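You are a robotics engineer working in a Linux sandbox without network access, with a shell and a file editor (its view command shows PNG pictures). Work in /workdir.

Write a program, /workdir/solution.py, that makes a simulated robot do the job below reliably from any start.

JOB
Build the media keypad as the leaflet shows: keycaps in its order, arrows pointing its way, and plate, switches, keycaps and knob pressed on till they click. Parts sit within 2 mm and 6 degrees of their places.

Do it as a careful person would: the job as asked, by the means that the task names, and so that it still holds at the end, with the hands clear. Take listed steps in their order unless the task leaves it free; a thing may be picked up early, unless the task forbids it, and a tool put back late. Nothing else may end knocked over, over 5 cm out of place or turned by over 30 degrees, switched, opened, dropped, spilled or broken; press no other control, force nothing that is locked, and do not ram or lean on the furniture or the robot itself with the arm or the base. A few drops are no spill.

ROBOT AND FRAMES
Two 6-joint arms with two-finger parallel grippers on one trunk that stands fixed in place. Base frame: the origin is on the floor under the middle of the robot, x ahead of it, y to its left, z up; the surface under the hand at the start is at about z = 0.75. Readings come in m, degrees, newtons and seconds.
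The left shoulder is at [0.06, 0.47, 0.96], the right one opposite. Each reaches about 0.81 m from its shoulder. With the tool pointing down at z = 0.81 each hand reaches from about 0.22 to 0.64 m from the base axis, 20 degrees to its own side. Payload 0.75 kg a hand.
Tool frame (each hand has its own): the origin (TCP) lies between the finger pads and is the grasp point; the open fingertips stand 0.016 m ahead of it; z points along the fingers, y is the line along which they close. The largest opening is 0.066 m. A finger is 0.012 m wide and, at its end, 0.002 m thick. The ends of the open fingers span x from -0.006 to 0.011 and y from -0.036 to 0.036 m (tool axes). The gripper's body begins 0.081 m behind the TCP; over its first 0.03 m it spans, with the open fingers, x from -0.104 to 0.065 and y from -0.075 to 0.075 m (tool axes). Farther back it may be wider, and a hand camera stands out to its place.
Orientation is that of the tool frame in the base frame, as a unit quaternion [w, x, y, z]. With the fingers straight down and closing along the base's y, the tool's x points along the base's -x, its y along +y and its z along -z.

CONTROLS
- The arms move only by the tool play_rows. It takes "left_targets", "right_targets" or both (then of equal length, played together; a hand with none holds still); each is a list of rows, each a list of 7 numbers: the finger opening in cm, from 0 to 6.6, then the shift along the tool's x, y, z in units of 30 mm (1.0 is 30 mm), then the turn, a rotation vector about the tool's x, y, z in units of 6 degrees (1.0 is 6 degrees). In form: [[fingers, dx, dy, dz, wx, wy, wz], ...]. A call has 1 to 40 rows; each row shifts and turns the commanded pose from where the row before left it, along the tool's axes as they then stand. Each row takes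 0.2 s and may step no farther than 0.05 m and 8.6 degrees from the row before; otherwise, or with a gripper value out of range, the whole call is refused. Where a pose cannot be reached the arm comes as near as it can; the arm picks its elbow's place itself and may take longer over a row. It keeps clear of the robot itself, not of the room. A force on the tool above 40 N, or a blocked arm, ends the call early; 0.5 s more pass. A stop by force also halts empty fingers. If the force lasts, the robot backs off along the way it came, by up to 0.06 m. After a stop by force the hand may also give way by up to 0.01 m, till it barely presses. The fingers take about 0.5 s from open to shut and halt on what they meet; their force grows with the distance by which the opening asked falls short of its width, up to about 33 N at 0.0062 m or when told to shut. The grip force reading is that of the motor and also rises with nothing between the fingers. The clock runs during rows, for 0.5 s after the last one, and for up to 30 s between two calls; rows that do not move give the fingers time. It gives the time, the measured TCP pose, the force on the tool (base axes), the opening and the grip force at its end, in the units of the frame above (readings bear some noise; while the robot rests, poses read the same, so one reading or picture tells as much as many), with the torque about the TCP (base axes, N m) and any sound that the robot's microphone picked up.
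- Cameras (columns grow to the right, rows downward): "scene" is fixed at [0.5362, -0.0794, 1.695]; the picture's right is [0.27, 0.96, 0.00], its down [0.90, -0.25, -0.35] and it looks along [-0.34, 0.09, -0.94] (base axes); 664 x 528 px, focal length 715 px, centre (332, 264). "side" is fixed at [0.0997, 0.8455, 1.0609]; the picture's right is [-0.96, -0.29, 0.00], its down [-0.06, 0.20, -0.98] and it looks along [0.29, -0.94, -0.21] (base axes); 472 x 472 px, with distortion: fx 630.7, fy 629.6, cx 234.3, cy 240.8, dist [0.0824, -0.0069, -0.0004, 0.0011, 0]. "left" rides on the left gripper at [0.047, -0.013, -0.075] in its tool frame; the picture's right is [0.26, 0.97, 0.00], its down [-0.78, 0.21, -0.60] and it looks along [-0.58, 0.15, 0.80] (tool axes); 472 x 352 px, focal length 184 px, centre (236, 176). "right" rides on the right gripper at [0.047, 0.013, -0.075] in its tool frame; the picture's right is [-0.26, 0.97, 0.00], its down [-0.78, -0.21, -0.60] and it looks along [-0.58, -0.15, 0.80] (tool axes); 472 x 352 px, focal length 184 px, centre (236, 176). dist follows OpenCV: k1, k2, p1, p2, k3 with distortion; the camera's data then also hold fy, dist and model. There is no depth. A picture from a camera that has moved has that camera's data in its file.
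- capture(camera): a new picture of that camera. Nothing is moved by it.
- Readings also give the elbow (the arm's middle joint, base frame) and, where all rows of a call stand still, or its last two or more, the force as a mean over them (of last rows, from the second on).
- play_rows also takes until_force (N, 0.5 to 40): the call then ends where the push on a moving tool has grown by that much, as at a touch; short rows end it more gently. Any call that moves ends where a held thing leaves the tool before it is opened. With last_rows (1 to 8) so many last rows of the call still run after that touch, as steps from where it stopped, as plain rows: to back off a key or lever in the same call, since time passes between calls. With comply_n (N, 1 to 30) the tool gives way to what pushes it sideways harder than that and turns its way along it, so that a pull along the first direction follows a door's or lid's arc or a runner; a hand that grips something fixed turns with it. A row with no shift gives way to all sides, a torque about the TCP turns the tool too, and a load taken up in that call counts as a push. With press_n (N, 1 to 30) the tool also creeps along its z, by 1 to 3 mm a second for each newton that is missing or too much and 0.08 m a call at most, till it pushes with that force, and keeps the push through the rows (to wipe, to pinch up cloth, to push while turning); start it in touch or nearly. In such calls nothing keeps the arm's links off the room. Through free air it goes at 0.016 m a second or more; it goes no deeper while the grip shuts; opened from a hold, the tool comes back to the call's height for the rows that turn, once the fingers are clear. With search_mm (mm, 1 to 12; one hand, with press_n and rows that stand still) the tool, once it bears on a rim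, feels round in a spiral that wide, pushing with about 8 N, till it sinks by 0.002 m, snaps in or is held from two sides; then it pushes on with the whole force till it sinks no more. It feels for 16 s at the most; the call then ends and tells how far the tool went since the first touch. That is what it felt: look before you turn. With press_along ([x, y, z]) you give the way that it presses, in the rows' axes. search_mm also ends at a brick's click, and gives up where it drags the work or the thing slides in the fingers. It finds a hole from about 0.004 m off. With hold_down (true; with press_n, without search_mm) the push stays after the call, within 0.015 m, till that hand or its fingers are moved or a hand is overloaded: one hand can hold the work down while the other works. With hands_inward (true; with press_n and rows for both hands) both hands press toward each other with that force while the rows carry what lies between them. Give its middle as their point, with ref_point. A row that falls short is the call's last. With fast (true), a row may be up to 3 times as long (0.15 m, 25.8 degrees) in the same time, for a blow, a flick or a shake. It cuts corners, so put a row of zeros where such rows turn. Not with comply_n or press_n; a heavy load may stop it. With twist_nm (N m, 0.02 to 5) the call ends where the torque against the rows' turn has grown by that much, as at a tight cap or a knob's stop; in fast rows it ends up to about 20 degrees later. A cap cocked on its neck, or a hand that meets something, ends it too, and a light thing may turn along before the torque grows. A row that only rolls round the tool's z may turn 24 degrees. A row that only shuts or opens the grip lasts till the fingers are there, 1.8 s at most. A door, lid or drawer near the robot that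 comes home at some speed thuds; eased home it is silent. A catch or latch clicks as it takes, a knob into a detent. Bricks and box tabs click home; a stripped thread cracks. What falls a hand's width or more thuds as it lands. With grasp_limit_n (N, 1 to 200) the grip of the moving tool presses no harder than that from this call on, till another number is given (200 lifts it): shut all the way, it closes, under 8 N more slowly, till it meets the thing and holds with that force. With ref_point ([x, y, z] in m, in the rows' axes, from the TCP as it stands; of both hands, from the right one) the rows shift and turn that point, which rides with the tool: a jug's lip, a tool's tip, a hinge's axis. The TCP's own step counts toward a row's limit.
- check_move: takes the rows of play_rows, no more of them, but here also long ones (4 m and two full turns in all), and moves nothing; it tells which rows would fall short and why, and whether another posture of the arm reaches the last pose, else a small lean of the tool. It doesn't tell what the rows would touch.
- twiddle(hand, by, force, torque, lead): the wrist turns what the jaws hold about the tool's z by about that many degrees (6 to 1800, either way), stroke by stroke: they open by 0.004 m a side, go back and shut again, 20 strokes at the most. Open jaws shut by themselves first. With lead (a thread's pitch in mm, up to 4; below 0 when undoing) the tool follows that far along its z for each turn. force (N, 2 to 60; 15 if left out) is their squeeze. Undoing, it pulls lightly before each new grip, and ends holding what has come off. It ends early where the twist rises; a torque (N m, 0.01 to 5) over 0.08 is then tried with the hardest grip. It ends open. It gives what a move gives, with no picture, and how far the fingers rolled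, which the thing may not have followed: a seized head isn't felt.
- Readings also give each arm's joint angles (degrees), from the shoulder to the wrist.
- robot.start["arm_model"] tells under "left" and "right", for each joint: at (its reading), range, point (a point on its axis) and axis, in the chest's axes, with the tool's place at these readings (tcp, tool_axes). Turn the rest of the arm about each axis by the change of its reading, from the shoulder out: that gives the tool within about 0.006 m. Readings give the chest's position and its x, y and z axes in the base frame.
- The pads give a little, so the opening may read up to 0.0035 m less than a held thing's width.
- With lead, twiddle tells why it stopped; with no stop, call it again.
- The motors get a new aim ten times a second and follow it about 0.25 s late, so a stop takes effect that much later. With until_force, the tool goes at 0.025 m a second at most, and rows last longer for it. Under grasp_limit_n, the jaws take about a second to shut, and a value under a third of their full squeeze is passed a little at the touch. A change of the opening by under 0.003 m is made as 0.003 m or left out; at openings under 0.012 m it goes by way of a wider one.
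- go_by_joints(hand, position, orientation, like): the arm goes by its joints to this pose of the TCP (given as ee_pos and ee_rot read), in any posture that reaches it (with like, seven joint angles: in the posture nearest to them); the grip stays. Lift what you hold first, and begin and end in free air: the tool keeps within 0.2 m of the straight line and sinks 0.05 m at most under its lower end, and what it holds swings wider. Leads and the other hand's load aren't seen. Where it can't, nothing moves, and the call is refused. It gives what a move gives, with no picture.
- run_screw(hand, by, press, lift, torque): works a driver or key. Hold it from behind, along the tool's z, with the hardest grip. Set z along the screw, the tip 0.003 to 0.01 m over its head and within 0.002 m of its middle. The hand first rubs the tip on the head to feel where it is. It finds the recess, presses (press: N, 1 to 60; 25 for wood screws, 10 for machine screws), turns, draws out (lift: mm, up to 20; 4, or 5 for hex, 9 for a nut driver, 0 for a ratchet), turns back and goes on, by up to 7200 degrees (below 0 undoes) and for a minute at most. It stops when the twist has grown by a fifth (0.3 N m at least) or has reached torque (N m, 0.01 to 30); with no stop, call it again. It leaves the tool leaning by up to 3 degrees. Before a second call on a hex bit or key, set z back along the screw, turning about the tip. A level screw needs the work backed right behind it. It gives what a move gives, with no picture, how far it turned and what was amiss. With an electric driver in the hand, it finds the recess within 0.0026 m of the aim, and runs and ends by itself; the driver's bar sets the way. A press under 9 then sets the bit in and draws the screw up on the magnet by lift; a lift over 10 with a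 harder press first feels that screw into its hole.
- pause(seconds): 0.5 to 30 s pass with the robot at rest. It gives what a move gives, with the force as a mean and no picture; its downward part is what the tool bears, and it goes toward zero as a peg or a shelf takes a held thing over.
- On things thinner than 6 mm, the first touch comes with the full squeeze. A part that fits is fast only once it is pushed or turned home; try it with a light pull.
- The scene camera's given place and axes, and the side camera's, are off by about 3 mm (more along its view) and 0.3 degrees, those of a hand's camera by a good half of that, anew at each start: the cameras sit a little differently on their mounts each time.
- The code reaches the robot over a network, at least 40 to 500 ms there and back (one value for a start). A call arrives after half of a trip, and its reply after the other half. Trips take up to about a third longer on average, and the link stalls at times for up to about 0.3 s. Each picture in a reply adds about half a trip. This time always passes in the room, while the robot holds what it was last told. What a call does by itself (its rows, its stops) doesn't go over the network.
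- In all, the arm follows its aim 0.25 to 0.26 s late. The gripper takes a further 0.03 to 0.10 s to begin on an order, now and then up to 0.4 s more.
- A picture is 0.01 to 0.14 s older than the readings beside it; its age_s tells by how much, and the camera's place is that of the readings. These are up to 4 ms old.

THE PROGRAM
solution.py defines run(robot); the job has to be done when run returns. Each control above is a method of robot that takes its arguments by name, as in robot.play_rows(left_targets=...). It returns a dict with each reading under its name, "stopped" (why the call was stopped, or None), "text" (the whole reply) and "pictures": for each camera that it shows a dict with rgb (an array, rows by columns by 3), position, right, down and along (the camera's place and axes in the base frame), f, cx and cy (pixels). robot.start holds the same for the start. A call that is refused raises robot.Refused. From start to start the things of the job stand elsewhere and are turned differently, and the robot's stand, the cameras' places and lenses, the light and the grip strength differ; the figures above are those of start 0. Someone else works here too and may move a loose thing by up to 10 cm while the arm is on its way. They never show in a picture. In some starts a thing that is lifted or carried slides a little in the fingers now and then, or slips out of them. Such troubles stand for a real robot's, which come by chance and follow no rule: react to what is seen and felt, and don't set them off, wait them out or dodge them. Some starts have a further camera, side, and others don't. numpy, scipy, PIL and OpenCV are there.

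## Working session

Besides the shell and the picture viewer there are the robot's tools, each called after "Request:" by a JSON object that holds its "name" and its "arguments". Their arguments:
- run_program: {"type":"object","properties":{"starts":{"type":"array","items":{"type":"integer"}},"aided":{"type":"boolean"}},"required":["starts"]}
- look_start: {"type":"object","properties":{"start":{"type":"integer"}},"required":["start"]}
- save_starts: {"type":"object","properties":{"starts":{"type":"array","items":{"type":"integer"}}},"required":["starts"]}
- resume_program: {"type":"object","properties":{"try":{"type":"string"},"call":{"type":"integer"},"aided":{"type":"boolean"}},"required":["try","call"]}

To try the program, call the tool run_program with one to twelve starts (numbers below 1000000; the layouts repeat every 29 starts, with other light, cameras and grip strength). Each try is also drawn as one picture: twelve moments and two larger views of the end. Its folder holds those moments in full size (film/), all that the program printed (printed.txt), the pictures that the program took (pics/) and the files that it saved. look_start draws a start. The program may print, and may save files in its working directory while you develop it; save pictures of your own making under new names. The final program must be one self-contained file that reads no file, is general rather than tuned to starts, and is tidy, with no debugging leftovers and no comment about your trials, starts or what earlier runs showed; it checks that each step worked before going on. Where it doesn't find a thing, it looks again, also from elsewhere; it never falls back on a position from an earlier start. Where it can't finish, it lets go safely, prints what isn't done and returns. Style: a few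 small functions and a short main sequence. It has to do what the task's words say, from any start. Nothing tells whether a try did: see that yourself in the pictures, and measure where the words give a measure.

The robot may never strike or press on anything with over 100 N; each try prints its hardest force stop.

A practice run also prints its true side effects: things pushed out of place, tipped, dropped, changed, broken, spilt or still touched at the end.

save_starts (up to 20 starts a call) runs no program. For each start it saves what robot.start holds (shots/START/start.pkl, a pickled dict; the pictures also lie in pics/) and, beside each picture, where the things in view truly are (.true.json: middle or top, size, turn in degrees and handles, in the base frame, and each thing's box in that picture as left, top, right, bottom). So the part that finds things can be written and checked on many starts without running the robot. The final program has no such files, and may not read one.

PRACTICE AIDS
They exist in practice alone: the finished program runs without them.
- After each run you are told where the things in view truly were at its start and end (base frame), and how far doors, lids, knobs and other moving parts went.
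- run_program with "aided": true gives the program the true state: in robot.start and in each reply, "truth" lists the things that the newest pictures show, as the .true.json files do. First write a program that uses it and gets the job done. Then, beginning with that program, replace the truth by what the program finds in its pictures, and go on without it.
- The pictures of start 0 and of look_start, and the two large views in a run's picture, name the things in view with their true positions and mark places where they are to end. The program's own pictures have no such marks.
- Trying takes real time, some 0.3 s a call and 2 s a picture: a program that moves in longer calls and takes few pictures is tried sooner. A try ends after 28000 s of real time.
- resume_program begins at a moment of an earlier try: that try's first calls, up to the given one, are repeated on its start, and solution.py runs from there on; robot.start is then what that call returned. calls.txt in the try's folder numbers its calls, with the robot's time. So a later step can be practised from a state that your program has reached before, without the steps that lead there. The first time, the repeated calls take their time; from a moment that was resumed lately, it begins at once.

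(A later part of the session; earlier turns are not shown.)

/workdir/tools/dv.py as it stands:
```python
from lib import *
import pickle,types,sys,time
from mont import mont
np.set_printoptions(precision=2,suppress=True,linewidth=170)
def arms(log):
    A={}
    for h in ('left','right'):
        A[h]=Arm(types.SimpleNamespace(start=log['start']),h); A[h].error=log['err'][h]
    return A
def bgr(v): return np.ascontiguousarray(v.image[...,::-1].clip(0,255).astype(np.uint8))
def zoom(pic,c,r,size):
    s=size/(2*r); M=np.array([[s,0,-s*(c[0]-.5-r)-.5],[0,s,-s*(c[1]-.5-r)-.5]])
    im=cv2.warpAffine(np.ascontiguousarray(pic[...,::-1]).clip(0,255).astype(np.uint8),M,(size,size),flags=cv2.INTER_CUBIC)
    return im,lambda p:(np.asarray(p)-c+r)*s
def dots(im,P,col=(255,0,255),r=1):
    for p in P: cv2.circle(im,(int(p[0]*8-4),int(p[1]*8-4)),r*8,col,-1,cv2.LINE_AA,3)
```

```bash
cd /workdir && cat src/f_bench.py src/g_cal.py src/h_parts.py src/i_bench.py
```

```text
# ---------------------------------------------------------------- finding the board and calibrating

def top_view(view, image, frame, half, pixel):
    """The plane z = 0 of `frame` as seen from above, and the frame's x, y of each of its pixels."""
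    grid = np.stack(np.meshgrid(*[np.arange(-h, h, pixel) for h in half]), -1)
    pixels = view.project(carry(frame, np.insert(grid, 2, 0, axis=-1).reshape(-1, 3))).reshape(grid.shape)
    return sample(image * view.open, pixels), grid


def find_board(view):
    """The pose of the project board: its x runs to the robot's right, its y away from the robot."""
    found, (red, green, _) = [], np.moveaxis(view.image, -1, 0)
    for yaw in np.arange(-110, -69, 2) * DEG:
        frame = flat(0.4, 0.1, MAT_Z, yaw)
        mint, grid = top_view(view, np.clip((green - red) / (green + 40), -0.2, 0.2), frame, (0.65, 0.4), 3 * MM)
        pattern = np.pad(np.pad(np.zeros((55, 182), np.float32), 6, constant_values=1), 6, constant_values=-0.9)
        _, best, _, (column, row) = cv2.minMaxLoc(cv2.filter2D(mint, -1, pattern, borderType=cv2.BORDER_CONSTANT))
        found.append((best, frame @ shift([*grid[row, column], 0])))
    guess = max(found, key=lambda item: item[0])[1]
    place = lambda x: [inv(view.pose) @ guess @ flat(x[0], x[1], 0, x[2])]
    x, _ = align([(view, MAT_EDGES)], place, [0.01, 0.01, 2 * DEG], (6, 4, 2))
    x, quality = align([(view, MAT_EDGES), (view, RACK_EDGES)], lambda x: place(x) * 2, [0.01, 0.01, 2 * DEG], (2, 1.5), x)
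    return guess @ flat(x[0], x[1], 0, x[2]), quality


def find_leaflet(view, board):
    """The pose of the middle of the leaflet's foot, at the height of the mat."""
    x, y = np.array([(x, 0) for x in range(-200, 201, 5)] + [(x, y) for x in (-210, 210) for y in range(5, 60, 3)]).T
    border = np.c_[x, y * np.sin(LEAFLET_LEAN), y * np.cos(LEAFLET_LEAN) - 11] * MM
    inward = np.where((y > 0)[:, None], -np.sign(x)[:, None] * X, Y) * 2 * MM
    dx, dy, yaw = np.mgrid[-24:25:3, -12:13, -4:4.1:0.5].reshape(3, -1)
    poses = board @ shift(np.c_[dx, dy + 132, 0 * dx] * MM) @ about(Z, yaw * DEG)
    bluish = np.log((view.image[..., 2] + 5) / (view.image[..., 0] + 5))
    step = sample(bluish, view.project(carry(poses, border + inward))) - sample(bluish, view.project(carry(poses, border - inward)))
    return poses[np.argmax(step.clip(-0.3, 0.3).sum(1) - np.hypot(dx, 3 * dy) / 30)]


def find_oblongs(view, board, count=4):
    """Rough poses of the likeliest things of the keypad's size on the mat."""
    found = []
    for yaw in np.arange(0, 180, 3) * DEG:
        frame = board @ flat(0, 0, 13 * MM, yaw)
        image, grid = top_view(view, view.cover, frame, (0.33, 0.33), 3 * MM)
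        fit = 2.4 * cv2.blur(image, (53, 15)) - 2 * cv2.blur(image, (59, 21))
        fit *= (abs(grid @ about(Z, yaw)[:2, :2].T) < [0.29, 0.11]).all(-1)
        found += [(fit[peak], frame @ shift([*grid[peak], -13 * MM])) for peak in peaks(fit, 5, 0.2)]
    poses, axis = [], np.outer(np.arange(-60, 61, 10) * MM, X)
    for _, pose in sorted(found, key=lambda item: -item[0]):
        if all(gap(carry(pose, axis)[:, None], carry(other, axis)).min() > 28 * MM for other in poses):
            poses.append(pose)
    return poses[:count]


def peaks(image, radius, least):
    return list(zip(*np.nonzero((image >= cv2.dilate(image, np.ones((2 * radius + 1,) * 2))) & (image > least))))


def fit_errors(arm, shots, board, marks):
    """Finds the arm's errors from hand-camera pictures of its fingertips, the board and `marks` (edges, rough pose)."""
    views, joints = [arm.view(*shot) for shot in shots], np.array([q for _, q in shots])
    fingers = View(dict(shots[0][0], rgb=np.percentile([picture["rgb"] for picture, _ in shots], 80, axis=0)))
    marks = [(MAT_EDGES, board), (RACK_EDGES, board)] + marks
    spread = np.r_[ERROR_SPREAD, [0] * 6, [3 * MM, 3 * MM, DEG] * (len(marks) - 2)]
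    sights = [(fingers, FINGER_EDGES)] + [(view, edges) for edges, _ in marks for view in views]

    def place(x):
        cameras = inv(arm.true_pose(joints, x[:15]) @ arm.true_mount(x[:15]))
        poses = [pose @ flat(dx, dy, 0, yaw) for (_, pose), (dx, dy, yaw) in zip(marks, x[15:].reshape(-1, 3))]
        return np.concatenate([[inv(arm.true_mount(x[:15]))]] + [cameras @ pose for pose in poses])

    x = np.zeros(len(spread))
    for count, reaches in ((1, (12, 9, 6, 4, 2)), (1 + len(views), (35, 30, 25, 18, 12, 8, 5)),
                           (len(sights), (10, 7, 5, 4, 3, 2, 2, 1.5))):
        x, quality = align(sights[:count], place, spread + 1e-9, reaches, x)
    return x[:15], quality


def parking(arm):
    return pointing_down([0.24, np.sign(arm.shoulder[1]) * 0.47, 1.0], 0)


def calibrate(arm, board, marks):
    """Looks at the board from several sides and learns how the arm's readings are off."""
    side, shots = np.sign(arm.shoulder[1]), []
    stops = [(200, -70, 150, 0, 0), (180, -30, 110, -60, 20), (180, -30, 100, 60, -10), (70, -60, 120, 50, 15),
             (70, -40, 100, -50, -10), (0, -70, 150, 0, 25), (0, -20, 100, 70, 0), (-80, -50, 110, -30, 10),
             (130, -50, 90, -85, 0), (130, -40, 130, 20, -15)]
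    for along, across, height, yaw, lean in stops:
        point = carry(board, np.array([-side * (along + 40 * (side < 0)), across, height]) * MM)
        out = (point - arm.shoulder) * [1, 1, 0]
        point -= unit(out) * max(0, np.linalg.norm(out) - 0.53)
        point[0] = np.clip(point[0], 0.26, 1)
        goal = pointing_down(point, np.arctan2(out[1], out[0]) + yaw * DEG, -lean * DEG)
        if arm.reaches(goal):
            arm.swing(arm.joints_for(goal))
            shots.append(arm.snap())
    arm.error, quality = fit_errors(arm, shots, board, marks)
    return quality, shots


# ---------------------------------------------------------------- recognising small parts

def to_segment(points, a, b):
    """The squared distance from the segment between a and b."""
    x, y, (dx, dy) = points[..., 0] - a[0], points[..., 1] - a[1], b - a
    share = np.clip((x * dx + y * dy) / (dx * dx + dy * dy + 1e-9), 0, 1)
    return (x - share * dx) ** 2 + (y - share * dy) ** 2


def find_paints(view, board):
    """Notes for each pixel how likely it shows each of PAINTS, and any thing at all. The mat sets the white balance."""
    level = np.log(view.image + 5)
    hue = level[..., ::2] - level[..., 1:2]
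    spots = view.project(carry(board, at_height(np.mgrid[-285:286:5, -95:96:5].reshape(2, -1).T, 0)))
    on_mat = sample(hue, spots)[(sample(view.open, spots) > 0.99) & (sample(view.image, spots).max(1) < 245)]
    mat = MINT
    for spread in (0.15, 0.08, 0.04):
        weights = np.exp(-((on_mat - mat) ** 2).sum(1) / spread ** 2 / 2)
        mat = (weights @ on_mat + 1e-3 * MINT) / (weights.sum() + 1e-3)
    hue -= (mat - MINT).astype(np.float32)
    depth = np.linalg.norm(hue, axis=2)
    misfit = [to_segment(hue, 0.55 * np.float32(full), 4 * np.float32(full)) / (0.04 + 0.14 * depth) ** 2 for full in HUES.values()]
    misfit += [(depth / 0.065) ** 2, np.minimum(to_segment(hue, MINT, WOOD), to_segment(hue, WOOD, PLYWOOD)) / 0.05 ** 2]
    *hues, grey, ground = np.exp(-np.minimum(misfit, 50) / 2).astype(np.float32)
    light = level.mean(2)
    light -= cv2.blur(light * ground, (45, 45)) / (cv2.blur(ground, (45, 45)) + 1e-9)
    pale, dark, lit = 1 / (1 + np.exp([-5 * (light + 0.8), 6 * (light + 0.5), -8 * (light + 0.65)]))
    scale = view.open / (sum(hues) + grey + ground + 0.03)
    view.shares = np.dstack([*hues, grey * pale, grey * dark + ground * (1 - lit), ground * lit]) * scale[..., None]
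    view.cover = (sum(hues) + grey) * scale


def likeness(view, skin, poses):
    """For each pose, the area (mm²) on which the picture shows the part's paints rather than the ground."""
    placed = (inv(view.pose) @ poses).astype(np.float32)
    facing = np.maximum(-np.einsum("ni,nij->nj", unit(placed[:, :3, 3]), placed[:, :3, :3]) @ skin[:, 3:6].T, 0)
    rows, columns, count = view.shares.shape
    column, row = np.moveaxis(view.pixels(carry(placed, skin[:, :3])).astype(np.int32), -1, 0)
    cell = (row.clip(0, rows - 1) * columns + column.clip(0, columns - 1)) * count
    return (facing * (view.shares.take(cell + skin[:, 6].astype(int)) - view.shares.take(cell + count - 1))).sum(1)


def off_board(board, points):
    """How far (mm) the points lie outside the board's outline."""
    return (abs(carry(inv(board), points)[..., :2]) / MM - [295, 105]).max(-1)


def floor_under(board, points):
    return np.where(off_board(board, points) < 2, MAT_Z, TABLE_Z)


def grounded(kind, poses, floor):
    """These poses, raised or lowered till the part stands on the floor."""
    return shift(np.multiply.outer(floor - carry(poses, kind.corners)[..., 2].min(-1), Z)) @ poses


def lying(kind, board, rest, guesses):
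    """Poses of a part that rests at this tilt, for rows of x, y, yaw and lean about x and y."""
    points = guesses[:, :3] * [1, 1, 0]
    poses = turn(guesses[:, [3, 4, 2]] * [1, 1, 0]) @ about(Z, guesses[:, 2]) @ about(Y, rest * DEG)
    poses[:, :3, 3] = points - poses[:, :3, 2] * kind.middle * MM
    return grounded(kind, poses, floor_under(board, points))


def search(views, board, point, kind, rest, leaning, random):
    """The likeliest pose near the point for a part that lies at this tilt, or leans from there."""
    skin = kind.skin[::4] * [1, 1, 1, 4, 4, 4, 1]
    spread = np.array([5 * MM, 5 * MM, 2, 0.45 * leaning, 0.45 * leaning])
    best = np.array([[*point[:2], 0, 0, 0]])
    for count, keep in ((600, 24), (300, 12), (200, 8), (150, 5), (100, 1)):
        guesses = np.vstack([best, np.resize(best, (count, 5)) + random.normal(size=(count, 5)) * spread])
        poses = lying(kind, board, rest, guesses)
        in_edge = abs(off_board(board, centre(kind, poses)) - 4) < 2 - leaning
        scores = np.mean([likeness(view, skin, poses) for view in views], 0) - 0.5 * (gap(guesses, point) / MM) ** 2
        scores -= 999 * (in_edge | (np.hypot(*guesses[:, 3:].T) > 55 * DEG))
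        best = guesses[np.argsort(-scores)[:keep]]
        spread = np.minimum(spread * 0.55, [2 * MM, 2 * MM, 0.3, 0.2, 0.2])
    return lying(kind, board, rest, best)[0]


def centre(kind, pose):
    return carry(pose, kind.middle * MM * Z)


def mark_contrast(views, kind, poses):
    """How clearly (-1 to 1) the pictures show the mark on the part's top, for each quarter turn from its pose in them."""
    top = kind.skin[(kind.skin[:, 5] > 0) & (kind.skin[:, 3] == 0) & (kind.skin[:, 4] == 0)]
    mark = top[:, 6] != top[0, 6]
    total, weight = np.zeros(4), 0.5
    for view, pose in zip(views, poses) if mark.any() else ():
        pixels = view.project(carry(pose @ QUARTER_TURNS, top[:, :3]))
        light = np.log(sample(view.image, pixels) + 5).mean(2)
        step = (light[:, mark].mean(1) - light[:, ~mark].mean(1)) * (1 if PAINTS[int(top[mark][0, 6])] == "white" else -1)
        facing = np.clip(unit(view.pose[:3, 3] - pose[:3, 3]) @ pose[:3, 2] - 0.3, 0, 1) * sample(view.open, pixels).mean() ** 4
        total, weight = total + facing * np.tanh(2.5 * (step - 0.22)), weight + facing
    return total / weight


def fit_part(views, kind, guess, leaning):
    """Refines the pose by the part's edges, with each view a little off; gives how well it explains them, and the pose."""
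    middle = shift(centre(kind, guess))
    spread = np.r_[np.array([6, 6, 6] if leaning else [1, 1, 6]) * DEG, np.tile([1.8, 1.8, 0.4], len(views)) * MM]
    poses = lambda x: shift(x[3:].reshape(-1, 3)) @ middle @ turn(x[:3]) @ inv(middle) @ guess
    place = lambda x: inv([view.pose for view in views]) @ poses(x)
    sights = [(view, kind.edges) for view in views]
    x, _ = align(sights, place, spread, (4, 3, 2))
    if kind.turns == 1:
        guess = guess @ QUARTER_TURNS[np.argmax(mark_contrast(views, kind, poses(x)))]
    x, quality = align(sights, place, spread, (2, 1.5), x)
    paints = np.mean([likeness(view, kind.skin, pose[None]) for view, pose in zip(views, poses(x))])
    pose = moved_to(poses(x)[0], poses(x)[:, :3, 3].mean(0))
    looks = paints / 700 + 0.2 * mark_contrast(views, kind, poses(x))[0]
    return quality + looks - 0.17 * leaning + 0.05 * upright(pose) - 0.07 * (kind is SWITCH), pose


def upright(pose):
    return tilt_of(pose) < 15 * DEG


def readings(views, board, point, kinds):
    """What may lie at the point: rows of score, kind and pose, the best first."""
    paints = np.mean([paints_at(view, point + np.mgrid[-8:9:2, -8:9:2, 0:1].reshape(3, -1).T * MM) for view in views], 0)
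    found, random = [], np.random.default_rng(0)
    for kind in kinds:
        for rest, leaning in 2 * [(rest, False) for rest in kind.rests] + 3 * [(0, True), (0, True), (kind.rests[-1], True)]:
            if resemblance(kind, paints) > 0.3:
                score, pose = fit_part(views, kind, search(views, board, point, kind, rest, leaning, random), leaning)
                found.append((score, kind, grounded(kind, pose, floor_under(board, centre(kind, pose)))))
    return sorted(found, key=lambda reading: -reading[0])


def paints_at(view, points):
    column, row = view.project(points).astype(int).clip(0, np.array(view.open.shape[::-1]) - 1).T
    return view.shares[row, column].mean(0)


def resemblance(kind, paints):
    """How well (0 to 1) a mix of paints suits this kind of part."""
    own = np.bincount(kind.skin[:, 6].astype(int), minlength=len(PAINTS)) / len(kind.skin)
    return np.sqrt(own * paints / (paints[:-1].sum() + 1e-3)).sum()


# ---------------------------------------------------------------- what lies where

@dataclass(eq=False)
class Big:
    """One of the three long parts. Its frame lies in the middle of its underside."""
    name: str
    edges: np.ndarray
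    width: float
    top: float
    hold: float             # the height of the fingertips on it
    pose: np.ndarray = None
    height: float = 8       # over the mat

    @property
    def corners(self):
        return at_height(along_outline(oblong(160, self.width), 8), 0)


@dataclass(eq=False)
class Thing:
    """A loose small part; its kind and pose are known once it has been looked at closely."""
    point: np.ndarray
    paints: np.ndarray
    kind: Kind = None
    pose: np.ndarray = None

    def block(self):
        if self.pose is None:
            return shift(self.point), disc(21), 9
        corners = carry(self.pose, self.kind.corners) / MM
        return np.eye(4), cv2.convexHull(corners[:, :2].astype(np.float32))[:, 0], corners[:, 2].max()


class Bench:
    """The robot's two arms, and what it knows of the things before it."""

    def __init__(self, robot):
        self.robot = robot
        self.arms = self.left, self.right = Arm(robot, "left"), Arm(robot, "right")
        self.circuit, self.plate = Big("circuit board", CIRCUIT_EDGES, 40, 20, -3.5), Big("plate", PLATE_EDGES, 46, 22, 0.3)
        self.case = Big("case", CASE_EDGES, 46, 25, 4, height=0)
        self.big, self.loose = [self.circuit, self.plate, self.case], []

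    def relief(self, without=None, fixed_only=False):
        blocks = [(self.board, oblong(590, 210), 0), (self.board, oblong(190, 28, 165, -55), 6.2),
                  (np.eye(4), oblong(346, 2000), 838),                          # the robot's stand
                  (self.leaflet, oblong(1200, 300, 0, 178), 25),                # tools beside the leaflet
                  (self.leaflet, oblong(300, 300, -470, -60), 40)]              # the dish
        blocks += [(self.board, oblong(7, 32, x, y), 8) for x in (-245, -145) for y in (-45, 45)]
        blocks += [(part.pose, oblong(160, 46), part.top) for part in self.big if part is not without]
        blocks += [thing.block() for thing in self.loose if thing is not without and not fixed_only]
        return Relief(self.board, self.leaflet, blocks)

    def sort_out(self, view):
        """Keeps only those paints of the view that lie over the bare mat or table."""
        pixels = np.stack(np.meshgrid(*[np.arange(size) + 0.5 for size in view.open.shape[::-1]]), -1)
        x, y, _ = np.moveaxis(carry(inv(self.leaflet), view.hits(pixels, TABLE_Z)) / MM, -1, 0)
        bare = (x > -295) & (x < 358) & (y > -265) & (y < np.where(abs(x) < 216, -1, 25))
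        fixed = self.relief(fixed_only=True)
        for level in (MAT_Z + 2 * MM, MAT_Z + 12 * MM, MAT_Z + 24 * MM, MAT_Z + 40 * MM):
            points = view.hits(pixels, level)
            bare &= (fixed.tops(points, [2])[0] < level) | (points[..., 0] < 0.18)
        find_paints(view, self.board)
        view.shares[..., :-1] *= bare[..., None]
        view.cover = np.clip(2.5 * view.cover - 1.25, 0, 1) * bare
        return view

    def note_loose(self, view, steepest=42 * DEG):
        """Brings the list of loose parts up to date with what this view shows."""
        steep = lambda point: unit(view.pose[:3, 3] - point)[2] > np.cos(steepest)
        patch = np.mgrid[-4:5:2, -4:5:2, 0:1].reshape(3, -1).T * MM
        self.sort_out(view)
        self.loose = [thing for thing in self.loose
                      if not (steep(thing.point) and paints_at(view, thing.point + patch)[-1] > 0.9)]
        frame = self.board @ shift([20 * MM, 0, 5 * MM])
        cover, grid = top_view(view, view.cover, frame, (0.36, 0.17), 1.5 * MM)
        cover = cv2.GaussianBlur(cover, (0, 0), 3)
        cover -= np.maximum(*[cv2.morphologyEx(cover, cv2.MORPH_OPEN, np.ones(line)) for line in ((1, 41), (41, 1))])
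        for peak in sorted(peaks(cover, 4, 0.23), key=lambda peak: -cover[peak]):
            point = carry(frame, [*grid[peak], 0])
            paints = paints_at(view, point + patch)
            point = view.hits(view.project(point), floor_under(self.board, point) + 6 * MM)
            if steep(point) and all(gap(point, thing.point) > 13 * MM for thing in self.loose):
                self.loose.append(Thing(point, paints))
        return view

    def note_big(self, view, parts):
        """Finds these long parts: the circuit board by its colour, the others by their edges."""
        find_paints(view, self.board)
        taken = [carry(self.board, [0.165, -0.055, 0])] + [part.pose[:3, 3] for part in self.big if part not in parts]
        rough = [pose for pose in find_oblongs(view, self.board) if gap(pose[:3, 3], np.array(taken)).min() > 30 * MM]
        green = lambda pose, x, y: paints_at(view, carry(pose, np.mgrid[x, y, 10:11].reshape(3, -1).T * MM))[PAINTS.index("green")]
        for part in parts:
            fits = [refine([view], part.edges, pose @ flat(0, 0, part.height * MM, yaw), (3, 3, 0.1, 0.1, 0.1, 2), (4, 3, 2, 1.5))
                    for pose in rough for yaw in (0, np.pi)
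                    if (green(pose, slice(-70, 70), slice(-15, 15)) > 0.3) == (part is self.circuit)]
            if not fits:
                raise Trouble(f"the {part.name} is not to be seen")
            part.pose, _ = max(fits, key=lambda fit: fit[1] - green(raised(fit[0], -8), slice(46, 58), slice(-6, 6)))
            rough = [pose for pose in rough if gap(pose[:3, 3], part.pose[:3, 3]) > 30 * MM]

    def scene(self):
        return View(self.robot.capture(camera="scene")["pictures"]["scene"])

    def park(self, *arms):
        for arm in arms:
            if gap(arm.pose[:3, 3], parking(arm)[:3, 3]) > 50 * MM:
                travel(arm, parking(arm), self.relief())

    def use(self, arm):
        """Takes the other arm out of this one's way."""
        self.park(self.left if arm is self.right else self.right)
        return arm

    def survey(self):
        self.park(*self.arms)
        view = self.scene()
        self.note_big(view, self.big)
        self.loose = []
        self.note_loose(view, 70 * DEG)

    def get_ready(self):
        for arm in self.arms:
            arm.swing(arm.joints_for(parking(arm)))
        view = self.scene()
        self.board, quality = find_board(view)
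        self.leaflet = find_leaflet(view, self.board)
        self.note_big(view, self.big)
        self.note_loose(view, 70 * DEG)
        for arm in (self.right, self.left):
            calibrate(self.use(arm), self.board, [(part.edges, part.pose) for part in self.big])
```

```bash
cd /workdir && cat src/j_plan.py src/k_handle.py src/l_build.py
```

```text
# ---------------------------------------------------------------- choosing grasps

APPROACH = 30               # mm along the fingers
REGRASP = 10                # the cost of setting a part down and taking it anew
YAWS, LEANS, SLANTS = np.arange(0, 360, 30), np.arange(-50, 51, 5), np.arange(0, 360, 5)


def gripping(height, slant=0.0, depth=0.0, x=0.0):
    """The tool's pose in a part's frame, its tips `depth` past the point at this height."""
    return pointing_down(np.array([x, 0, height]) * MM, 0, slant) @ shift(depth * MM * Z - FINGERTIP)


def opening(kind):
    return (kind.width + 8) * MM


def strain(arm, poses):
    """How awkward these poses are for the arm; infinite where it cannot come and go."""
    q = np.array([arm.joints_for(each) for each in (poses, backed(poses, APPROACH), raised(poses, 25))])
    slack = np.minimum(q - LOWEST, HIGHEST - q).min(0) / DEG
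    cost = 4 * np.exp(-slack.clip(0) / [2, 2, 10, 10, 5, 4]).sum(-1) + 8 * (1 + poses[..., 2, 2])
    return np.where((slack > 0).all(-1) & (poses[..., 2, 2] < -0.5), cost, np.inf)


def effort(arm, poses, relief, width):
    """The strain of these poses, plus a cost for how near the hand comes to other things."""
    cost = strain(arm, poses)
    room = relief.room(carry(poses[cost < np.inf], hand_points(width)))
    cost[cost < np.inf] += np.where(room < -2, np.inf, 16 * np.exp(-room / 2))
    return cost


def free_spots(bench, relief):
    """Clear places on the mat, spread out from where both hands reach."""
    points = carry(bench.board, at_height(np.mgrid[-270:271:6, -78:79:6].reshape(2, -1).T, 0))
    room = relief.room(points[:, None] + at_height(disc(26, corners=8), 1))
    order = np.argsort(abs(points[:, 1]) + abs(points[:, 0] - 0.33) / 2 - room * 0.01)
    spots = []
    for point in points[order][room[order] >= 5]:
        if all(gap(point, spot) > 25 * MM for spot in spots):
            spots.append(point)
    return np.array(spots[:30])


class Regrasps:
    """The cheapest ways of getting a held part upright into the left hand by setting it down and taking it anew.

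    A grasp's slant is the angle between the fingers and the part's own down, about the line along which they close.
    """

    def __init__(self, bench, kind, relief):
        self.spots = free_spots(bench, relief)
        poses = shift(self.spots)[:, None, None] @ about(Z, YAWS * DEG)[:, None] @ gripping(4.5, LEANS * DEG)
        self.efforts = np.array([effort(arm, poses, relief, opening(kind)) for arm in bench.arms])     # arm, spot, yaw, lean
        straight = np.max([np.roll(self.efforts[0, :, :, len(LEANS) // 2], 3 * i, 1) for i in range(4)], 0)
        self.holding = np.full((2, len(SLANTS)), np.inf)                                              # arm, slant
        for _ in range(4):
            self.letting_go = np.full((len(SLANTS), *straight.shape), np.inf)                          # tilt, spot, yaw
            for rest in kind.rests:
                taking = [(self.efforts + self.holding[:, None, None, np.round((LEANS - tilt) / 5).astype(int) % 72]).min((0, 3))
                          for tilt in (rest, -rest)]
                lying_so = np.minimum(taking[0], np.roll(taking[1], 6, 1))
                if rest in (0, 180):
                    lying_so = np.minimum(lying_so, np.roll(lying_so, 3, 1))
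                if rest == 0:
                    lying_so = np.minimum(lying_so, straight)
                for tilt, cost in ((rest, lying_so), (-rest, np.roll(lying_so, 6, 1))):
                    topple = (wrap(SLANTS - tilt, 360) / (8 if rest else 14)) ** 4
                    self.letting_go = np.minimum(self.letting_go, REGRASP + cost + topple[:, None, None])
            self.holding = np.array([[self.placings(hand, slant).min() for slant in SLANTS] for hand in (0, 1)])

    def placings(self, hand, slant):
        """The whole cost by spot, yaw and lean at which this hand may set the part down."""
        return self.efforts[hand] + np.moveaxis(self.letting_go[np.round((LEANS - slant) / 5).astype(int) % 72], 0, -1)

    def best_placing(self, hand, slant):
        costs = self.placings(hand, slant)
        spot, yaw, lean = np.unravel_index(np.argmin(costs), costs.shape)
        return pointing_down(self.spots[spot], YAWS[yaw] * DEG, LEANS[lean] * DEG)


def choose_grasp(bench, thing, seat):
    """The arm and the grasp with which to take the part, and whether it can go to its seat in that grasp."""
    kind, relief = thing.kind, bench.relief(without=thing)
    turns = about(Z, np.linspace(0, 2 * np.pi, max(4, kind.turns), endpoint=False))
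    fitting = strain(bench.left, seat @ HALF_TURNS @ gripping(kind.hold))
    grasps = turns @ gripping(kind.hold)
    costs = effort(bench.left, thing.pose @ grasps, relief, opening(kind))
    costs += [fitting[0], np.inf, fitting[1], np.inf] if kind.turns == 1 else fitting.min()
    options = [(costs - fitting.min(), bench.left, grasps, True)]
    if options[0][0].min() > REGRASP:
        grasps = turns[:, None] @ gripping(kind.middle, SLANTS * DEG, kind.middle - 4.5)
        for arm, onward in zip(bench.arms, Regrasps(bench, kind, relief).holding):
            costs = effort(arm, thing.pose @ grasps, relief, opening(kind)) + onward
            options.append((costs.ravel(), arm, grasps.reshape(-1, 4, 4), False))
    costs, arm, grasps, ready = min(options, key=lambda option: option[0].min())
    if costs.min() == np.inf:
        raise Trouble(f"no hand can get at the {kind.name}")
    return arm, grasps[np.argmin(costs)], ready


# ---------------------------------------------------------------- looking at small parts and moving them

def look_closely(bench, arm, point, earlier):
    """A close view of the point, from another side than the earlier views."""
    relief = bench.relief()
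    yaw, lean = np.mgrid[0:360:15, -40:41:20].reshape(2, -1) * DEG
    poses = pointing_down(point, yaw, lean) @ shift(np.array([-8, 0, -50]) * MM)
    sights = unit((poses @ arm.true_mount())[:, :3, 3] - point)
    cost = abs(arm.joints_for(poses) - arm.joints).max(1) + 100 * ~arm.reaches(poses)
    cost -= relief.room(carry(raised(poses, -10), hand_points(45 * MM)))
    cost += 8 * np.maximum(0, np.arccos(sights[:, 2]) - (45 if earlier else 25) * DEG)
    for view in earlier:
        cost += 8 * np.maximum(0, 35 * DEG - np.arccos(np.clip(sights @ unit(view.pose[:3, 3] - point), -1, 1)))
    arm.grip = 45 * MM
    travel(arm, poses[np.argmin(cost)], relief)
    return bench.note_loose(arm.look())


def inspect(bench, thing):
    """Finds out what the thing is and how it lies, or strikes it from the list."""
    left, right = [gap(thing.point, arm.shoulder) for arm in bench.arms]
    arm = bench.use(bench.left if left < max(0.58, right) else bench.right)
    views = [look_closely(bench, arm, thing.point, [])]
    while thing in bench.loose and len(views) < 4:
        views.append(look_closely(bench, arm, thing.point, views))
        found = readings(views, bench.board, thing.point, [thing.kind] if thing.kind else KINDS)
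        if not found or found[0][0] < 0.25:
            break
        (score, kind, pose), *others = found
        rivals = [rival for rival, other, lie in others if other is not kind or lie[:3, 2] @ pose[:3, 2] < 0.95]
        if len(views) == 4 or score > max(rivals, default=0) + 0.1:
            thing.kind, thing.pose, thing.point = kind, pose, centre(kind, pose)
            return
    bench.loose = [other for other in bench.loose if other is not thing]


def look_over_table(bench, arm):
    """Searches this arm's part of the table with its hand camera."""
    for x, y in itertools.product((-250, -120, 10, 140) if arm is bench.left else (310, 180), (-100, 90)):
        point = carry(bench.board, np.array([x, y, 0]) * MM)
        out = (point - arm.shoulder) * [1, 1, 0]
        goal = pointing_down(point, np.arctan2(out[1], out[0]) + np.pi * (y < 0), 0) @ shift(-0.1 * Z)
        if arm.reaches(goal):
            travel(bench.use(arm), goal, bench.relief())
            bench.note_loose(arm.look())


def find(bench, kind):
    """A loose part of this kind whose pose is known."""
    for search_again in (bench.survey, lambda: look_over_table(bench, bench.left), lambda: look_over_table(bench, bench.right), None):
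        while True:
            likely = [thing for thing in bench.loose if thing.kind is kind or not thing.kind and resemblance(kind, thing.paints) > 0.3]
            if not likely:
                break
            thing = max(likely, key=lambda thing: 2 if thing.kind else resemblance(kind, thing.paints))
            if thing.pose is not None:
                return thing
            inspect(bench, thing)
        if search_again:
            search_again()
    raise Trouble(f"no {kind.name} is to be seen")


def measure_held(arm, view):
    """Brings the pose of the held small part up to date from this picture."""
    arm.check_hold()
    kind, pose = arm.part, arm.pose @ arm.held
    pose, _ = locate(view, kind.edges, pose, (1.5, 0.7, 1, 2, 4, 2), moved_to(arm.pose, centre(kind, pose)))
    arm.held = inv(arm.pose) @ pose


def pick_up(bench, arm, thing, grasp):
    kind = thing.kind
    arm.grip = opening(kind) + 10 * MM
    travel(bench.use(arm), backed(thing.pose @ grasp, APPROACH + 5), bench.relief())
    arm.slide(backed(thing.pose @ grasp, APPROACH - 5))
    view = bench.note_loose(arm.look())
    pose, quality = locate(view, kind.edges, thing.pose, (2.5, 2.5, 0.2, 1, 1, 3), shift(thing.point))
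    if quality < 0.15 or thing not in bench.loose:
        raise Trouble(f"the {kind.name} is no longer where it was")
    arm.set_grip(opening(kind))
    arm.slide(backed(pose @ grasp, 14))
    arm.settle(backed(pose @ grasp, 12), 1.2 * MM)
    arm.slide(pose @ grasp, 4 * MM, touching=True)
    arm.settle(pose @ grasp, MM, 2)
    arm.take(kind, pose)
    bench.loose.remove(thing)
    arm.slide(raised(backed(arm.pose, 10), 20), touching=True)
    measure_held(arm, arm.look())


def set_down(bench, arm):
    """Sets the held part down on a free spot, turned as far toward upright as the hand can."""
    kind, held, relief = arm.part, arm.held, bench.relief()
    slant = np.arctan2(held[0, 2], -held[2, 2]) / DEG
    tool = Regrasps(bench, kind, relief).best_placing(bench.arms.index(arm), slant)
    pose = grounded(kind, shift(tool[:3, 3] - centre(kind, tool @ held)) @ tool @ held, MAT_Z)
    goal = pose @ inv(held)
    travel(arm, raised(goal, 25), relief)
    arm.slide(raised(goal, 8))
    arm.settle(raised(goal, 4), MM)
    arm.check_hold()
    arm.slide(goal, 1.5 * MM, touching=True)
    arm.release()
    arm.slide(backed(goal, APPROACH), touching=True)
    bench.loose.append(Thing(centre(kind, pose), None, kind))


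def fetch(bench, kind, seat):
    """Gets a part of this kind upright into the left hand."""
    for _ in range(7):
        thing = find(bench, kind)
        arm, grasp, ready = choose_grasp(bench, thing, seat)
        pick_up(bench, arm, thing, grasp)
        if ready:
            return
        set_down(bench, arm)
    raise Trouble(f"the {kind.name} would not come upright")


# ---------------------------------------------------------------- building the keypad

CIRCUIT_SEAT, PLATE_SEAT, PLATE_REST, PIN_TOP = 19.2, 20.6, 21.5, 25
ASIDE = np.array([(0, 0), (0, 0), (0, 0), (1, 0), (-1, 0), (0, 1), (0, -1), (1.5, 1), (-1.5, -1), (1.5, -1), (-1.5, 1)]) * MM


def lower(arm, goal, entry):
    """Lowers the held part, which meets its counterpart `entry` mm above the goal; gives how far above it stays."""
    arm.settle(raised(goal, entry + 2.5))
    arm.slide(raised(goal, entry - 2), 1.5 * MM, touching=True)
    arm.slide(raised(goal, -1), 1.5 * MM, touching=True)
    return (arm.pose[2, 3] - goal[2, 3]) / MM


def push_till_click(arm, forces):
    rest, clicks = arm.joints, arm.clicks
    for force in forces:
        if arm.clicks == clicks:
            arm.push(rest, force, 3)
    arm.push(rest, 0)


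def press_on(arm, top, width, forces):
    """Presses on this spot with the fingertips, harder and harder till it clicks."""
    poses = top @ HALF_TURNS @ gripping(0)
    goal = poses[np.argmin(strain(arm, poses) + abs(arm.joints_for(poses) - arm.joints).max(1))]
    arm.set_grip(width)
    arm.slide(raised(goal, 8))
    arm.settle(raised(goal, 5))
    arm.slide(goal, 2 * MM, touching=True)
    push_till_click(arm, forces)
    arm.slide(raised(goal, 20), touching=True)


def measure_big(bench, part, tool):
    """Refines the pose of a long part from a picture of its whole length, with the hand turned as `tool` is."""
    arm = bench.use(bench.left)
    poses = raised(part.pose @ HALF_TURNS @ gripping(22, x=-38), 12)
    poses = np.concatenate([poses @ shift([-back * MM, 0, 0]) for back in (0, 20, 40)])
    arm.grip = 62 * MM
    travel(arm, poses[np.argmin(strain(arm, poses) - 20 * poses[:, :3, 0] @ tool[:3, 0] + [0, 0, 4, 4, 8, 8])], bench.relief())
    part.pose, quality = locate(arm.look(), part.edges, part.pose, (3, 3, 1, 0.3, 0.3, 1))
    if quality < 0.3:
        raise Trouble(f"the {part.name} is no longer where it was")


def move_big(bench, part, places, base=None, entry=4):
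    """Carries a long part to the handiest of these places, which lie on the part `base` if one is given."""
    arm, relief = bench.left, bench.relief(without=part)
    frame = lambda: base.pose if base else np.eye(4)
    grasps = np.concatenate([HALF_TURNS @ gripping(part.hold, x=x) for x in (0, -15, 15)])
    costs = effort(arm, part.pose @ grasps, relief, 60 * MM) + abs(grasps[:, 0, 3]) / 0.01
    costs = costs + strain(arm, frame() @ places[:, None] @ grasps)
    if costs.min() == np.inf:
        raise Trouble(f"the left hand cannot get at the {part.name}")
    place, grasp = np.unravel_index(np.argmin(costs), costs.shape)
    place, grasp = places[place], grasps[grasp]
    if base:
        measure_big(bench, base, base.pose @ place @ grasp)
    measure_big(bench, part, part.pose @ grasp)
    arm.slide(raised(part.pose @ grasp, 14))
    arm.settle(part.pose @ grasp, MM)
    arm.take(part, part.pose)
    place = frame() @ place
    arm.slide(raised(arm.pose, 45), touching=True)
    travel(arm, raised(place @ inv(arm.held), 25), relief)
    for aside in ASIDE:
        arm.slide(raised(place @ inv(arm.held), entry + 7), touching=True)
        arm.check_hold()
        pose, _ = locate(arm.look(), part.edges, arm.pose @ arm.held, (2, 1, 1.5, 1, 1.5, 1))
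        arm.held = inv(arm.pose) @ pose
        goal = place @ shift([*aside, 0]) @ inv(arm.held)
        if lower(arm, goal, entry) < entry / 2:
            break
    arm.release()
    arm.slide(raised(goal, 35), touching=True)
    part.pose = place


def place_case(bench):
    """Draws the case nearer if the left hand could not work on all of it."""
    far = lambda poses: gap(carry(poses, at_height(oblong(110, 1), 0)), bench.left.shoulder).max(-1)
    if far(bench.case.pose) > 0.575:
        x, y, yaw = np.mgrid[-200:100:8, -70:71:8, 0:180:15].reshape(3, -1)
        places = bench.board @ shift(np.c_[x, y, 0 * x] * MM) @ about(Z, yaw * DEG)
        body = carry(places, at_height(np.vstack([along_outline(oblong(160, y), 8) for y in (1, 24, 46)]), 1))
        room = bench.relief(without=bench.case).room(body) - 99 * (off_board(bench.board, body).max(1) > 0)
        cost = np.maximum(far(places) - 0.52, 0) / 0.01 + 16 * np.exp(-room / 3) + gap(places[:, :3, 3], bench.case.pose[:3, 3]) / 0.05
        move_big(bench, bench.case, places[np.argmin(cost)] @ HALF_TURNS)


def fit_circuit_board(bench):
    move_big(bench, bench.circuit, raised(HALF_TURNS, CIRCUIT_SEAT), bench.case, PIN_TOP - CIRCUIT_SEAT)
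    bench.big.remove(bench.case)
    bench.circuit.height = CIRCUIT_SEAT
    bench.circuit.edges = np.vstack([CIRCUIT_EDGES, rim(oblong(159.5, 45.5), 13.4 - CIRCUIT_SEAT)])


def fit_plate(bench):
    move_big(bench, bench.plate, raised(HALF_TURNS[:1], PLATE_REST - CIRCUIT_SEAT), bench.circuit, PIN_TOP - PLATE_REST)
    bench.big.remove(bench.circuit)
    bench.plate.height, clicks = PLATE_SEAT, bench.left.clicks
    press_on(bench.left, raised(bench.plate.pose, 5), 28 * MM, (12, 20, 26, 31, 35, 39, 44, 50, 56))
    if bench.left.clicks == clicks:
        raise Trouble("the plate did not click")
    bench.plate.pose = raised(bench.plate.pose, PLATE_SEAT - PLATE_REST)


def insert(bench, kind, x):
    """Pushes the held part into its seat till it clicks, trying again a little aside where it catches."""
    arm, plate, clicks = bench.left, bench.plate, bench.left.clicks
    seats = shift(np.array([x, 0, kind.seat]) * MM) @ about(Z, np.arange(kind.turns) * 2 * np.pi / kind.turns)
    poses = seats @ inv(arm.held)
    seat = seats[np.argmin(strain(arm, plate.pose @ poses) + 50 * abs(poses[:, 0, 1]))]
    travel(arm, raised(plate.pose @ seat @ inv(arm.held), kind.entry + 20), bench.relief(without=plate))
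    for aside in ASIDE:
        arm.slide(raised(plate.pose @ seat @ inv(arm.held), kind.entry + 6), touching=True)
        view = arm.look()
        measure_held(arm, view)
        view.hide(carry(inv(arm.true_mount()) @ arm.held, kind.corners))
        plate.pose, quality = locate(view, plate.edges, plate.pose, (2, 2, 0.5, 0.4, 0.4, 1))
        if quality < 0.25:
            raise Trouble("the keypad is no longer where it was")
        goal = plate.pose @ shift([*aside, 0]) @ seat @ inv(arm.held)
        if lower(arm, goal, kind.entry) < kind.entry - 1.5 and arm.clicks == clicks:
            push_till_click(arm, (14, 20, 26, 32))
        if arm.clicks > clicks:
            arm.release()
            arm.slide(raised(goal, 22), touching=True)
            return
    raise Trouble(f"the {kind.name} would not go in")


def fit_small(bench, kind, x):
    seat = shift(np.array([x, 0, kind.seat]) * MM)
    fetch(bench, kind, bench.plate.pose @ seat)
    insert(bench, kind, x)
    own = kind.edges + np.pad(seat[:3, 3], (0, 10))
    covered = (abs(bench.plate.edges[:, :2] - seat[:2, 3]) < (kind.width / 2 + 0.5) * MM).all(1)
    bench.plate.edges = np.vstack([bench.plate.edges[~covered], own[own[:, 2] > 5.1 * MM]])


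def recover(bench):
    """Frees the hands and looks at everything anew."""
    for arm in bench.arms:
        if arm.part and abs(arm.width / MM - arm.part.width + 1) > 2.6:
            arm.release()
        arm.slide(raised(arm.pose, 30), touching=True)
        if arm.part:
            set_down(bench, arm)
    bench.survey()


def attempt(bench, step, *arguments):
    for tries_left in range(3, -1, -1):
        try:
            return step(bench, *arguments)
        except Trouble:
            if not tries_left:
                raise
            recover(bench)


def run(robot):
    bench = Bench(robot)
    bench.get_ready()
    attempt(bench, place_case)
    attempt(bench, fit_circuit_board)
    attempt(bench, fit_plate)
    for kind, x in [(SWITCH, x) for x in KEY_X] + list(zip(KEYCAPS, KEY_X)) + [(KNOB, KNOB_X)]:
        attempt(bench, fit_small, kind, x)
    bench.park(*bench.arms)
```

```bash
cd /workdir && cat exp/trace.py; cat tools/pics.py; cat tools/ins.py; cat tools/build.py; ls runs | tail -30; ls tools exp
```

```text
import pickle, sys, time, traceback, functools
np.set_printoptions(precision=2, suppress=True, linewidth=200)
OUT = open('out.txt', 'w', buffering=1); DEPTH = [0]; PICS = []; MOVES = []; STATE = {}
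def say(*a): print(' ' * DEPTH[0], *a, file=OUT)
def fmt(T): return '[%s]' % ' '.join('%.1f' % v for v in np.r_[T[:3, 3] / MM, rotation_vector(T) / DEG])
def brief(v):
    if isinstance(v, (Kind, Big)): return v.name
    if isinstance(v, Arm): return v.side
    if isinstance(v, Thing): return 'Thing(%s %s%s)' % (v.kind and v.kind.name, (v.point / MM).round(), '' if v.pose is None else ' T%d' % (tilt_of(v.pose) / DEG))
    if isinstance(v, np.ndarray): return fmt(v) if v.shape == (4, 4) else str(v.shape)
    if isinstance(v, float): return '%.3f' % v
    if isinstance(v, tuple): return ' '.join(map(brief, v))
    return '' if isinstance(v, (Bench, View, Relief, list)) else str(v)
class Spy:
    def __init__(s, robot): s.r = robot; s.n = 0; s.t = 0; s.truth = None; s.start = robot.start; s.Refused = robot.Refused
    def __getattr__(s, name):
        def call(**k):
            r = getattr(s.r, name)(**k); s.n += 1; s.t = r.get('time', s.t)
            if name == 'capture': s.truth = r.get('truth'); s.pic = r['pictures'][k['camera']]
            odd = [l for l in r['text'].split('\n') if 'heard' in l or 'short' in l]
            if odd or r.get('stopped'): say('!!', s.n, odd, r.get('stopped'), r.get('left_wrist_force'))
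            return r
        return call
def traced(name, owner=None):
    f = getattr(owner, name) if owner else globals()[name]
    @functools.wraps(f)
    def g(*a, **k):
        say('>', name, '#%d t%.0f' % (SPY.n, SPY.t), brief(tuple(x for x in a if not isinstance(x, np.ndarray)))); DEPTH[0] += 1; STATE['tag'] = name
        if name in CHECKPOINTS: checkpoint(a[0])
        try: r = f(*a, **k)
        except Trouble as e:
            if not hasattr(e, 'said'): say('TROUBLE', e); print('#%d' % SPY.n, e); e.said = 1
            raise
        finally: DEPTH[0] -= 1
        if r is not None: say('<', name, brief(r))
        elif name == 'inspect': say('<', brief(a[1]), a[1] in a[0].loose)
        return r
    setattr(owner, name, g) if owner else globals().__setitem__(name, g)
CHECKPOINTS = ('fit_small', 'fit_plate', 'fit_circuit_board')
def checkpoint(b):
    idx = lambda k: KINDS.index(k) if k else None
    pickle.dump(dict(arms=[{k: v for k, v in vars(a).items() if k not in ('robot', 'part')} for a in b.arms], board=b.board, leaflet=b.leaflet,
        parts=[vars(p) for p in (b.circuit, b.plate, b.case)], big=[p.name for p in b.big], loose=[(t.point, t.paints, idx(t.kind), t.pose) for t in b.loose]), open('ck%d.pkl' % SPY.n, 'wb'))
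def restore(robot, name):
    S = pickle.load(open('/workdir/runs/' + name, 'rb')); b = Bench.__new__(Bench); b.robot = robot
    b.arms = b.left, b.right = Arm.__new__(Arm), Arm.__new__(Arm)
    for a, d in zip(b.arms, S['arms']): vars(a).update(d); a.robot = robot; a.part = None; a.read(robot.start)
    b.board, b.leaflet = S['board'], S['leaflet']; parts = b.circuit, b.plate, b.case = [Big(**d) for d in S['parts']]; b.big = [p for p in parts if p.name in S['big']]
    b.loose = [Thing(p, q, None if k is None else KINDS[k], T) for p, q, k, T in S['loose']]
    return b
for n in 'inspect look_over_table pick_up set_down choose_grasp measure_big move_big press_on lower place_case fit_circuit_board fit_plate insert fit_small calibrate recover'.split():
    if n in globals(): traced(n)
traced('survey', Bench)
locate_ = locate
def locate(view, edges, guess, spread, frame=None):
    pose, q = locate_(view, edges, guess, spread, frame); who = sys._getframe(1).f_code.co_name
    say(who, 'pic%d q%.2f' % (len(PICS) - 1, q), fmt(inv(guess) @ pose)); PICS[-1][6].append((edges, guess, pose))
    return pose, q
readings_ = readings
def readings(views, *a):
    r = readings_(views, *a); say('pic%d' % (len(PICS) - 1), ' | '.join('%s %.2f T%d' % (k.name[:6], s, tilt_of(p) / DEG) for s, k, p in r[:5]))
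    if r: PICS[-1][6].append((r[0][1].edges, r[0][2], r[0][2]))
    return r
look_ = Arm.look
def look(a):
    v = look_(a); PICS.append((STATE.get('tag'), SPY.pic, v.pose, a.pose, a.width, SPY.truth, [], a.side)); return v
Arm.look = look
slide_ = Arm.slide
def slide(a, goal, step=15 * MM, touching=False, **k):
    before, aim0, lead = a.joints, a.aim, a.lead.copy(); slide_(a, goal, step, touching, **k); MOVES.append((a.side, SPY.n, STATE['tag'], touching, before, aim0, a.joints_for(goal), a.aim, a.joints, lead, a.force, a.width))
    if touching and step < 5 * MM: say('slide', fmt(inv(goal) @ a.pose), 'F', a.force)
Arm.slide = slide
settle_ = Arm.settle
def settle(a, goal, *r):
    n = SPY.n; settle_(a, goal, *r); say('settle', SPY.n - n, fmt(inv(goal) @ a.pose))
Arm.settle = settle
push_ = Arm.push
def push(a, rest, force, rows=4):
    push_(a, rest, force, rows); say('push', force, fmt(inv(a.true_pose(rest)) @ a.pose), 'F', a.force)
Arm.push = push
grip_ = Arm.set_grip
def set_grip(a, width, **k):
    grip_(a, width, **k)
    if width == 0: say('width', a.width)
Arm.set_grip = set_grip
main_ = run
def run(robot):
    global SPY
    SPY = Spy(robot)
    try: globals().get('main', main_)(SPY)
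    except Trouble as e: print('GAVE UP', e)
    except Exception: say(traceback.format_exc()); print(traceback.format_exc().strip().split('\n')[-1])
    say('end #%d t%.0f cpu %.0f pics %d' % (SPY.n, SPY.t, time.process_time(), len(PICS)))
    pickle.dump(PICS, open('pics.pkl', 'wb')); pickle.dump(MOVES, open('moves.pkl', 'wb'))
from dv import *
import glob
# run tags scale cols [crop radius]
d=glob.glob(f'/workdir/runs/{sys.argv[1]}*')[0]
P=pickle.load(open(d+'/pics.pkl','rb')); tags=sys.argv[2].split(','); ims=[]; k=float(sys.argv[3])
for i,(tag,pic,C,T,w,truth,fits,side) in enumerate(P):
    if tag in tags or str(i) in tags or tags==['all'] or any('-' in t and int(t.split('-')[0])<=i<=int(t.split('-')[1]) for t in tags):
        im=255*(pic['rgb']/255.)**.8; v=View(pic,C)
        if len(sys.argv)>5:
            c=v.project(fits[0][2][:3,3] if fits and np.ptp(fits[0][0][:,0])<.05 else carry(T,[0.005,0,.035])); r=int(sys.argv[5]); im,f=zoom(im,c,r,int(2*r*k))
        else: im=cv2.resize(im[...,::-1].astype(np.uint8),None,fx=k,fy=k,interpolation=cv2.INTER_CUBIC); f=lambda p:p*k
        for e,g,p in fits: dots(im,f(seen_edges(v,e,inv(C)@p)[1]),(255,0,255),1)
        cv2.putText(im,f'{i} {tag} {side[0]}',(3,14),0,.45,(0,255,255),1); ims.append(im)
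mont(ims,int(sys.argv[4]),'/workdir/tmp/a.png')
import sys,re,glob
for run in sys.argv[1:]:
  for d in sorted(glob.glob(f'/workdir/runs/{run}*')):
    print(d); cur=None
    for l in open(d+'/out.txt'):
        l=l.strip()
        if l.startswith('> insert') or l.startswith('> move_big'):
            if cur: print(cur)
            cur=l[9:45].ljust(38)
        elif cur and l.startswith('insert pic') and ' p' not in cur[38:]: cur+=' '+l.split()[1]
        elif cur and l.startswith('< lower'): cur+=' %.1f'%float(l.split()[2])
        elif cur and 'snap' in l: cur+='!'
        elif cur and l.startswith('push') and not l.startswith('push 0'): cur+='+'
        elif 'TROUBLE' in l and cur: cur+=' T'
    print(cur)
import sys,glob
src=''.join(open(f).read() for f in sorted(glob.glob('/workdir/src/*.py')))
open('/workdir/tools/lib.py','w').write(src)
if len(sys.argv)>1 and sys.argv[1]!='-':
    src+='\n\n'+''.join(open(f).read()+'\n' for f in sys.argv[1:])
open('/workdir/solution.py','w').write(src)
022_start11
023_start11
024_start11
025_start31
025_start49
026_start29
026_start33
026_start34
026_start36
026_start39
026_start41
026_start42
026_start51
026_start53
026_start55
027_start16
027_start8
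028_start16
028_start8
029_start16
029_start19
029_start21
029_start8
030_start8
031_start1
031_start16
031_start19
031_start21
031_start4
031_start7
exp:
c1.py
common.py
e1.py
e10.py
e11.py
e12.py
e2.py
e3.py
e4.py
e5.py
e6.py
e7.py
e8.py
e9.py
trace.py

tools:
__pycache__
build.py
cam.py
crop.py
dev1.py
dev2.py
dev3.py
ds.py
dv.py
edge.py
ins.py
kin.py
last.sh
lib.py
mont.py
pics.py
sc.py
t_awk.py
t_big.py
t_cal.py
t_close.py
t_col.py
t_fing.py
t_geo.py
t_geo2.py
t_grav.py
t_held.py
t_loc.py
t_mv.py
t_mv2.py
t_mv3.py
t_noise.py
t_one.py
t_over.py
t_over2.py
t_pcb.py
t_plan.py
t_rank.py
t_rec.py
t_res.py
t_sh.py
t_st.py
t_sur.py
t_sur2.py
t_sym.py
t_tab.py
t_x.py
truth.py
```

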